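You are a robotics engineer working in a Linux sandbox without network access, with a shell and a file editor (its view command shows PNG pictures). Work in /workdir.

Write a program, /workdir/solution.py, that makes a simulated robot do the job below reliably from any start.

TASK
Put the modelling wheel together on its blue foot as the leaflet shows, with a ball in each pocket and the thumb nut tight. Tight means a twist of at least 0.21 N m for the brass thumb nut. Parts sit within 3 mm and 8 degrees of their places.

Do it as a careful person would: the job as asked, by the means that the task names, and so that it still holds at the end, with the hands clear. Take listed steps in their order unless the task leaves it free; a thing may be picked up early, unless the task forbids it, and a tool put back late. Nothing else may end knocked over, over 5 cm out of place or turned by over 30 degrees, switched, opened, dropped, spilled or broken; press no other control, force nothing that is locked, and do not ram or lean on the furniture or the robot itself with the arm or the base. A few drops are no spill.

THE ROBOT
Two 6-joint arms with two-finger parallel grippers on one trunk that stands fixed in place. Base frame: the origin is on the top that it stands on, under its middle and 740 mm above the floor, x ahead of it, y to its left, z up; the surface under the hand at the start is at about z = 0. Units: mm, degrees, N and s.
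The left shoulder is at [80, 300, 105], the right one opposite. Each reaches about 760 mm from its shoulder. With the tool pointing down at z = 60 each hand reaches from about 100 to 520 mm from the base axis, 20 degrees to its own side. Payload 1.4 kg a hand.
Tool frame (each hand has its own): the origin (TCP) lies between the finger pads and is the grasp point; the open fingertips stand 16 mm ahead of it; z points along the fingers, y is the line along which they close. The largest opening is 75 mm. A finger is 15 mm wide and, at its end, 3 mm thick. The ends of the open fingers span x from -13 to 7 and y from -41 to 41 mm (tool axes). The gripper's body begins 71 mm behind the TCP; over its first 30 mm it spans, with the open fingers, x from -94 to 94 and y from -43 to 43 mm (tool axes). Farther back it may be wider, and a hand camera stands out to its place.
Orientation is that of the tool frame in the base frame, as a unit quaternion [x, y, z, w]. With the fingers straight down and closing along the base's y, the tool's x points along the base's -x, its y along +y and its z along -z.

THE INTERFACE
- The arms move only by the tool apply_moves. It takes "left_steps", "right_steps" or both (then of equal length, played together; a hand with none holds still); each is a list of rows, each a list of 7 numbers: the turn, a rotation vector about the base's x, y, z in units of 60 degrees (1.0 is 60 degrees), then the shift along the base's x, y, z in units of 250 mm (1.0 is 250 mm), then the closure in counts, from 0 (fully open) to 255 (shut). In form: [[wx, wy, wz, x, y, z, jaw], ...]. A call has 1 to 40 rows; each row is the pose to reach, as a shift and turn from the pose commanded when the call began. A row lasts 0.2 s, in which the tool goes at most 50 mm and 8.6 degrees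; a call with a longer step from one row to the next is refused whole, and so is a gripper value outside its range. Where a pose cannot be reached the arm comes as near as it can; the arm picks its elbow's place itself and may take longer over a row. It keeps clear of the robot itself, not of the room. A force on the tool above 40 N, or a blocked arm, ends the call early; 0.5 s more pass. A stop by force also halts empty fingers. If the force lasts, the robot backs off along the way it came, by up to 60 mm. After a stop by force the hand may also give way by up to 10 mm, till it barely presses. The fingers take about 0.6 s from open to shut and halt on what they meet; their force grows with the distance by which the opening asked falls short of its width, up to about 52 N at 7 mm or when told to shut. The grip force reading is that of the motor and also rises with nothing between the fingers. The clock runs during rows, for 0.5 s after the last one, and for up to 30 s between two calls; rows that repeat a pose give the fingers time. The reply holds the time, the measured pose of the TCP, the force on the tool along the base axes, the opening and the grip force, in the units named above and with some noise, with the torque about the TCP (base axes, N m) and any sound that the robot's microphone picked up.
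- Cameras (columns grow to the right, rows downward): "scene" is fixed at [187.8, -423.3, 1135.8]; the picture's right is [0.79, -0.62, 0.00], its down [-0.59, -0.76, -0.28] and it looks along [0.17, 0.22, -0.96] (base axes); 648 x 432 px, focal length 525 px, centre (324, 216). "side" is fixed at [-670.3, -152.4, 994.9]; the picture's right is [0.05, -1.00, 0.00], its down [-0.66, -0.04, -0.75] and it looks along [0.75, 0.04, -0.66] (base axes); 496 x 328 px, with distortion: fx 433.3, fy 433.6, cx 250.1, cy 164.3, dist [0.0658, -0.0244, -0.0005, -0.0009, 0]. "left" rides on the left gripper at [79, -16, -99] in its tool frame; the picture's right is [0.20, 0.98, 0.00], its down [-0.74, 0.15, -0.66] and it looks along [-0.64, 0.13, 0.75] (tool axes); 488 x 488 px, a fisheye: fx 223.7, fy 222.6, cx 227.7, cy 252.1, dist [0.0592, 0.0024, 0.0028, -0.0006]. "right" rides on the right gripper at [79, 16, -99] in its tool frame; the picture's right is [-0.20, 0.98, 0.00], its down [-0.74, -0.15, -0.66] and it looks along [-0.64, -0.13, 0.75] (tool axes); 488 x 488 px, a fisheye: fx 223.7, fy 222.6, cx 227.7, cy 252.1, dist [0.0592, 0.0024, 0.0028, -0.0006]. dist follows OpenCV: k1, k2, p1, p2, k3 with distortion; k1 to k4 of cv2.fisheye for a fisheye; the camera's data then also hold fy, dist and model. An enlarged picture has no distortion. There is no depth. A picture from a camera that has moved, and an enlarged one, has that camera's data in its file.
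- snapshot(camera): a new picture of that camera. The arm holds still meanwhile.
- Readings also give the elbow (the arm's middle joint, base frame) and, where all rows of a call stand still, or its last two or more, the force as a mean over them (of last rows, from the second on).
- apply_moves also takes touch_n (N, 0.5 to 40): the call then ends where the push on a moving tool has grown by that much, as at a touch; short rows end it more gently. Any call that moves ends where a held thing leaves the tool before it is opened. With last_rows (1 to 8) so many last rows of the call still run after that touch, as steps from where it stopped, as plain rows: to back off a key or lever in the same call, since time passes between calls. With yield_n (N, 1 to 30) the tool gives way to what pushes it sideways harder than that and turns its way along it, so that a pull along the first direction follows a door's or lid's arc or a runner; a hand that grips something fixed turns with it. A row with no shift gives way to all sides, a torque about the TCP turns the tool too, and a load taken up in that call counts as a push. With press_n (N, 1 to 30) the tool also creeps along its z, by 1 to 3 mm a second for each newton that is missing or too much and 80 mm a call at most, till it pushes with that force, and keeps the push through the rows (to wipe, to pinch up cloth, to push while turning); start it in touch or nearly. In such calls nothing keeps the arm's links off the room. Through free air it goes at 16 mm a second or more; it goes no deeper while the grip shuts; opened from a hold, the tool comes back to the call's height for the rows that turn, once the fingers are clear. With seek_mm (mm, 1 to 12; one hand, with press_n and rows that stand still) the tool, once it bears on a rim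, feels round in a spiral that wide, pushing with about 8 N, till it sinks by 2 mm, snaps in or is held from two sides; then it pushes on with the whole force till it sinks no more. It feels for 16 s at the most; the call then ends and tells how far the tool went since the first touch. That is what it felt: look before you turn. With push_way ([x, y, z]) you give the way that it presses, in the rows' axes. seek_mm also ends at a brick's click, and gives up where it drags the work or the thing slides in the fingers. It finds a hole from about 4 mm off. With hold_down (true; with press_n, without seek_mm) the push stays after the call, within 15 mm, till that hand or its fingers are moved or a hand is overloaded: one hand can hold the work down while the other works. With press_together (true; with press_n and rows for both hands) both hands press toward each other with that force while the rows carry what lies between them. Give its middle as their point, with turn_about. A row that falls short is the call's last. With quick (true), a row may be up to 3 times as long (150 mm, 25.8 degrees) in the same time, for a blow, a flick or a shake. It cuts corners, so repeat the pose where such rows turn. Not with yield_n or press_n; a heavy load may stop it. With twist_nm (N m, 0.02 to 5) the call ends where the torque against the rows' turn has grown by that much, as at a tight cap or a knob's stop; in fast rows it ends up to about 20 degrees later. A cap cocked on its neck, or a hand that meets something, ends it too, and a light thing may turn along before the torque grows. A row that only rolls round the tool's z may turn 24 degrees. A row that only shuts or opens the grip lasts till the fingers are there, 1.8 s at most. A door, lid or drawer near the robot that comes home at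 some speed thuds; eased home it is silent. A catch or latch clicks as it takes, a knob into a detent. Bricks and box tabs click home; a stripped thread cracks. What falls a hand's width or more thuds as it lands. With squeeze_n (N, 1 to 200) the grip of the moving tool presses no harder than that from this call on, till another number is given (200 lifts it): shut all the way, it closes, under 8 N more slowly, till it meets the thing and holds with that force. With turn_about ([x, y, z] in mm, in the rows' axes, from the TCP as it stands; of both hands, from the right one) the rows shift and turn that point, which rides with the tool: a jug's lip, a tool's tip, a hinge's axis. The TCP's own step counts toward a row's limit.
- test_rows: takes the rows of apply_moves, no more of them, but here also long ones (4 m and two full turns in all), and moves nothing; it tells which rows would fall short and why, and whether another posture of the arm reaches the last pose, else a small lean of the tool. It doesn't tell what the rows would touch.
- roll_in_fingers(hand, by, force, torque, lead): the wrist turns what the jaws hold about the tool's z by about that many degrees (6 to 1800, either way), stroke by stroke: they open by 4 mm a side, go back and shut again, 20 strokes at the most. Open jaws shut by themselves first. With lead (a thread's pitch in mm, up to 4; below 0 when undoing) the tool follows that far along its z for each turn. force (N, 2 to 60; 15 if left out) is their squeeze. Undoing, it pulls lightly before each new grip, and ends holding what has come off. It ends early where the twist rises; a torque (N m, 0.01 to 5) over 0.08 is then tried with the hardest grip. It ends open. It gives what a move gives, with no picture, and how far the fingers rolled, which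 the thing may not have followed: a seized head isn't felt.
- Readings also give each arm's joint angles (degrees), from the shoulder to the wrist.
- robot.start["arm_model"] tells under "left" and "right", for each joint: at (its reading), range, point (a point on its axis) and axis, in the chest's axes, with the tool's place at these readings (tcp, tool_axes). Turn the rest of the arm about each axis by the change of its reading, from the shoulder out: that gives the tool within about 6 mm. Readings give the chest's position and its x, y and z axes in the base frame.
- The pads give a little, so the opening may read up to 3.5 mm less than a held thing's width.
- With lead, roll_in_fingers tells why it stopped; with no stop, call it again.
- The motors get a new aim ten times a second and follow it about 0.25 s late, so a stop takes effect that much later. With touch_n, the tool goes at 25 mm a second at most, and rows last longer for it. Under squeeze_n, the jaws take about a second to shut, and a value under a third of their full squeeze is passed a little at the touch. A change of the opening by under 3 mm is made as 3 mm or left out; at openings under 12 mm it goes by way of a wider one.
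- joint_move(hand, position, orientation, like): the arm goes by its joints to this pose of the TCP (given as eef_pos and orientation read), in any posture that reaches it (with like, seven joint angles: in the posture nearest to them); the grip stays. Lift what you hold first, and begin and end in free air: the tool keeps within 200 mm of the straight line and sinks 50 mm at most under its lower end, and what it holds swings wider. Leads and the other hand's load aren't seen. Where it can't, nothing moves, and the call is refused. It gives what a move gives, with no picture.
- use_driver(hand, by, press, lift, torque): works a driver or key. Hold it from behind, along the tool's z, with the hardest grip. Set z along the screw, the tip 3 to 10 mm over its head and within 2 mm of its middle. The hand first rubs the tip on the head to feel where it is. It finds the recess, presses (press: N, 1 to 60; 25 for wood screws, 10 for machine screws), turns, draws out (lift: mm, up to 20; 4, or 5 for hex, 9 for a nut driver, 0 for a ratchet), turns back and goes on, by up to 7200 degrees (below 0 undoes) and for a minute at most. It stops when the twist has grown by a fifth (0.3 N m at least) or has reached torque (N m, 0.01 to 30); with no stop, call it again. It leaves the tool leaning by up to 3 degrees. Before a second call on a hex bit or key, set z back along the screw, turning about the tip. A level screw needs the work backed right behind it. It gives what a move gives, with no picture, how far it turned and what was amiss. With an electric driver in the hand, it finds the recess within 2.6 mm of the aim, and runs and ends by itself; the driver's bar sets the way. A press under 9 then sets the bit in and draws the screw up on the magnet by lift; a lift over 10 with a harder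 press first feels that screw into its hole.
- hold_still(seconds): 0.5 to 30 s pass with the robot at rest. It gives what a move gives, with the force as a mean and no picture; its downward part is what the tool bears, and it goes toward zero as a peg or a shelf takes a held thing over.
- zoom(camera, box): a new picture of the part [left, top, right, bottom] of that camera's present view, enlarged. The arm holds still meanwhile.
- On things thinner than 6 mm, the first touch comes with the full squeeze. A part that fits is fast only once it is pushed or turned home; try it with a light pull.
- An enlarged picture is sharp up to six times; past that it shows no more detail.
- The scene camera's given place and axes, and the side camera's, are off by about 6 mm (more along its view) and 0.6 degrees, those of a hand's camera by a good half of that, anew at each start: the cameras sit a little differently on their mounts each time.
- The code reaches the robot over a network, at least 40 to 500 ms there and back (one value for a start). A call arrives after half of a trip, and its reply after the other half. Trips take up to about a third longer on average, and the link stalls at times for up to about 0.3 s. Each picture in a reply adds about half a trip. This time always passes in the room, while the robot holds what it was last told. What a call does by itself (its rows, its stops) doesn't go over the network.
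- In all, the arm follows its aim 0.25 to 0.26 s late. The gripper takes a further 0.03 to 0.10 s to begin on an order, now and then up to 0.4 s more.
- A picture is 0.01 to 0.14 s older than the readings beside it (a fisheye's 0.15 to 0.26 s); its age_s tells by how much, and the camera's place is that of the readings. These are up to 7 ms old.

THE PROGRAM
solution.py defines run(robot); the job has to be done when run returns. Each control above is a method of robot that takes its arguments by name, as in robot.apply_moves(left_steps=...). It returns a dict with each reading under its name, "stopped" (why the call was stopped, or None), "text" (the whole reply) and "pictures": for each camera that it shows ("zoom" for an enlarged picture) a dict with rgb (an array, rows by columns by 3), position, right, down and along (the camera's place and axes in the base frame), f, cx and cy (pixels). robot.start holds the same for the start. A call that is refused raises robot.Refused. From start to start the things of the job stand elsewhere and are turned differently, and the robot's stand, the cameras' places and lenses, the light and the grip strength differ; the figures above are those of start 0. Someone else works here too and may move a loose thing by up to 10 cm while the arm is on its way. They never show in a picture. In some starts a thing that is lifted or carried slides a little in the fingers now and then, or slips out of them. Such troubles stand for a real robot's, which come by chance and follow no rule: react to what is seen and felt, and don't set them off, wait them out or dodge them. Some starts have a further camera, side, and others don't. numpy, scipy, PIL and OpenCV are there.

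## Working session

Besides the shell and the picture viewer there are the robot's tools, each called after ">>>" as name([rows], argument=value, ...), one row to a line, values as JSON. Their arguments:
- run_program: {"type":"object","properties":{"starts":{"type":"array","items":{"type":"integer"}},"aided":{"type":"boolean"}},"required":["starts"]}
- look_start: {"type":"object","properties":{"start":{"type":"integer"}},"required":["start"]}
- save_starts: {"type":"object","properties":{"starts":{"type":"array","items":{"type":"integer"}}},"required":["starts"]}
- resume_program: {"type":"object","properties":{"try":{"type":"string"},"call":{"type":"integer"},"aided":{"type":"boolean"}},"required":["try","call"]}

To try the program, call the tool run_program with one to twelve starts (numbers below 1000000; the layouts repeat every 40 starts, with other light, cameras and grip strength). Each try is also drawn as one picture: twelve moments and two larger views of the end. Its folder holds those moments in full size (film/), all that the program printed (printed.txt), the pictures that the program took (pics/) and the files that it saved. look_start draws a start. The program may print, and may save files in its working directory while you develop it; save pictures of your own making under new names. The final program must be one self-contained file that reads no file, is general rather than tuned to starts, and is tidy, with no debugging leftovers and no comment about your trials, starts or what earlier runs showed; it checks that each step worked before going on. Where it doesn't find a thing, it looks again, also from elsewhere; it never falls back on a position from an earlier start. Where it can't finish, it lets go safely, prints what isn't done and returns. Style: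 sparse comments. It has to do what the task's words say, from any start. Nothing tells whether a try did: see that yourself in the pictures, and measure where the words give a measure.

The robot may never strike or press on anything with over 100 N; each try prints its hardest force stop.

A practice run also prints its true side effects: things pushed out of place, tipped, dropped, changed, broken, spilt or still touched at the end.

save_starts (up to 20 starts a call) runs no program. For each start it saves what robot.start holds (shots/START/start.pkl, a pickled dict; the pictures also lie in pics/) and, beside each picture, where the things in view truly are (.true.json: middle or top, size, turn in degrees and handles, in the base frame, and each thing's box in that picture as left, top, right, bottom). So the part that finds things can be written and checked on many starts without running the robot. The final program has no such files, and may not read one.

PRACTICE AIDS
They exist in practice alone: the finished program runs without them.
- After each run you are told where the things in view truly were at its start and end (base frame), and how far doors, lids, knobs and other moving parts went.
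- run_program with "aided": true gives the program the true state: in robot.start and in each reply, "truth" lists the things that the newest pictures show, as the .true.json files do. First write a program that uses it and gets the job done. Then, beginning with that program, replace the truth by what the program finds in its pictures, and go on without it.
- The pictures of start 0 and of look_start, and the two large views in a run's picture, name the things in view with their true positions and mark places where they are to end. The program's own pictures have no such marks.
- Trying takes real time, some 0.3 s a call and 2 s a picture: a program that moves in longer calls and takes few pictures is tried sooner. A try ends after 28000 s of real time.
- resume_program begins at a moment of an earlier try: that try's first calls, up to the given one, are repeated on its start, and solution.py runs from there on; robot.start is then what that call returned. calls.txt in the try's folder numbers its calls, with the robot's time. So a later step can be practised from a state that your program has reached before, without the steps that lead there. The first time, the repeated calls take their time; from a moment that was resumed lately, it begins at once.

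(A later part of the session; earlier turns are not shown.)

>>> resume_program(try="041_start431", call=220)

```text
start 431: the program ran to its end; ended at 428 s after 0 calls; force stops 0; side effects: none; picture: runs/044_start431/film.png
truly, at the start (base frame, mm): brass ball cage middle [308.0, 55.0, 24.0], turned -48.0 degrees; steel ball middle [131.0, 119.0, 24.0], turned 102.0 degrees; steel ball middle [138.0, -35.0, 10.0], turned 62.0 degrees; steel ball middle [341.0, 150.0, 10.0], turned -180.0 degrees; steel ball middle [255.0, 200.0, 24.0], turned 26.0 degrees; steel ball middle [393.0, 3.0, 10.0], turned -141.0 degrees; steel ball middle [72.0, 72.0, 24.0], turned -12.0 degrees; aluminium turning plate middle [511.0, -249.0, 12.0], turned 144.0 degrees; steel collar middle [330.0, 225.0, 5.0], turned -27.0 degrees; round plywood top middle [796.0, -328.0, 48.0], turned 90.0 degrees; brass thumb nut middle [44.0, -157.0, 6.0], turned -140.0 degrees; iron wheel foot middle [325.0, -141.0, 44.0], turned -45.0 degrees; bearing board middle [209.0, 99.0, 13.0], turned -45.0 degrees; leaflet middle [582.0, 102.0, 133.0], turned -48.0 degrees
truly, at the end (base frame, mm): brass ball cage middle [325.0, -142.0, 32.0], turned -75.0 degrees; steel ball middle [294.0, -110.0, 32.0], turned 89.0 degrees; steel ball middle [357.0, -172.0, 32.0], turned 157.0 degrees; steel ball middle [283.0, -153.0, 32.0], turned -42.0 degrees; steel ball middle [367.0, -130.0, 32.0], turned -152.0 degrees; steel ball middle [314.0, -183.0, 32.0], turned -120.0 degrees; aluminium turning plate middle [325.0, -141.0, 54.0], turned 173.0 degrees; steel collar middle [341.0, 245.0, 5.0], turned -42.0 degrees; round plywood top middle [796.0, -328.0, 48.0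], turned 90.0 degrees; brass thumb nut middle [44.0, -157.0, 6.0], turned -140.0 degrees; bearing board middle [208.0, 99.0, 13.0], turned -45.0 degrees; leaflet middle [582.0, 102.0, 133.0], turned -48.0 degrees; iron wheel foot middle [325.0, -141.0, 44.0], turned -45.0 degrees
{'stopped': None, 'left_force': [0.5, 0.3, 0.1], 'left_opening': 75.0, 'left_gripper_force': 0.0, 'right_force': [-1.4, -1.6, 0.5], 'right_opening': 0.0, 'right_gripper_force': 38.8}
["right joints allow a turn about the tool's z of: [110.0, -120.0]"]
```

>>> resume_program(try="041_start435", call=336)

```text
start 435: the program ran to its end; ended at 665 s after 0 calls; force stops 0; side effects: none; picture: runs/045_start435/film.png
truly, at the start (base frame, mm): brass ball cage middle [313.0, 7.0, 24.0], turned -42.0 degrees; steel ball middle [475.0, -92.0, 10.0], turned 110.0 degrees; steel ball middle [184.0, 16.0, 24.0], turned 36.0 degrees; steel ball middle [285.0, -107.0, 24.0], turned 62.0 degrees; steel ball middle [340.0, -173.0, 10.0], turned -157.0 degrees; steel ball middle [219.0, 103.0, 24.0], turned 134.0 degrees; steel ball middle [186.0, -175.0, 10.0], turned 98.0 degrees; aluminium turning plate middle [584.0, -412.0, 12.0], turned -53.0 degrees; steel collar middle [469.0, -164.0, 5.0], turned -157.0 degrees; round plywood top middle [781.0, -571.0, 48.0], turned -88.0 degrees; brass thumb nut middle [278.0, 122.0, 20.0], turned 32.0 degrees; iron wheel foot middle [396.0, -283.0, 44.0], turned -45.0 degrees; bearing board middle [254.0, -3.0, 13.0], turned -42.0 degrees; leaflet middle [644.0, -2.0, 133.0], turned -44.0 degrees
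truly, at the end (base frame, mm): brass ball cage middle [396.0, -283.0, 32.0], turned -96.0 degrees; steel ball middle [414.0, -323.0, 32.0], turned 96.0 degrees; steel ball middle [370.0, -318.0, 32.0], turned -73.0 degrees; steel ball middle [423.0, -247.0, 32.0], turned 115.0 degrees; steel ball middle [440.0, -287.0, 32.0], turned 119.0 degrees; steel ball middle [353.0, -278.0, 32.0], turned 39.0 degrees; steel ball middle [379.0, -242.0, 32.0], turned 66.0 degrees; aluminium turning plate middle [396.0, -283.0, 54.0], turned -56.0 degrees; steel collar middle [396.0, -283.0, 70.0], turned 160.0 degrees; round plywood top middle [729.0, -540.0, 48.0], turned -81.0 degrees; brass thumb nut middle [396.0, -283.0, 81.0], turned -51.0 degrees; iron wheel foot middle [396.0, -283.0, 44.0], turned -45.0 degrees
{'stopped': 'stopped in row 13 (right hand): the held thing left the tool; the commanded pose is now the measured one', 'left_force': [-1.3, 0.0, 1.0], 'left_opening': 75.0, 'left_gripper_force': 0.0, 'right_force': [0.7, -0.7, 2.1], 'right_opening': 0.0, 'right_gripper_force': 0.1}
["right joints allow a turn about the tool's z of: [80.0, -140.0]", 'stopped in row 13 (right hand): the held thing left the tool; the commanded pose is now the measured one']
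```

```bash
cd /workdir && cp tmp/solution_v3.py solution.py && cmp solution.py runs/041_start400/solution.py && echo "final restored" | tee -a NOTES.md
```

```text
final restored
```

```bash
cd /workdir && cmp solution.py runs/041_start435/solution.py && python -c "import solution; print(callable(solution.run))" && wc -l solution.py && tail -12 solution.py
```

```text
True
1960 solution.py

def run(robot):
    job, todo = Job(robot), list(ORDER)
    try:
        job.persist(job.survey)
        while todo:
            job.persist(job.add, todo[0])
            todo.pop(0)
        print(f"The wheel is assembled; the twist on the nut read {job.twist:.2f} N m.")
    except Trouble as trouble:
        print(f"Not done: {', '.join(todo)} ({trouble}).")
    job.clear_hands()
```

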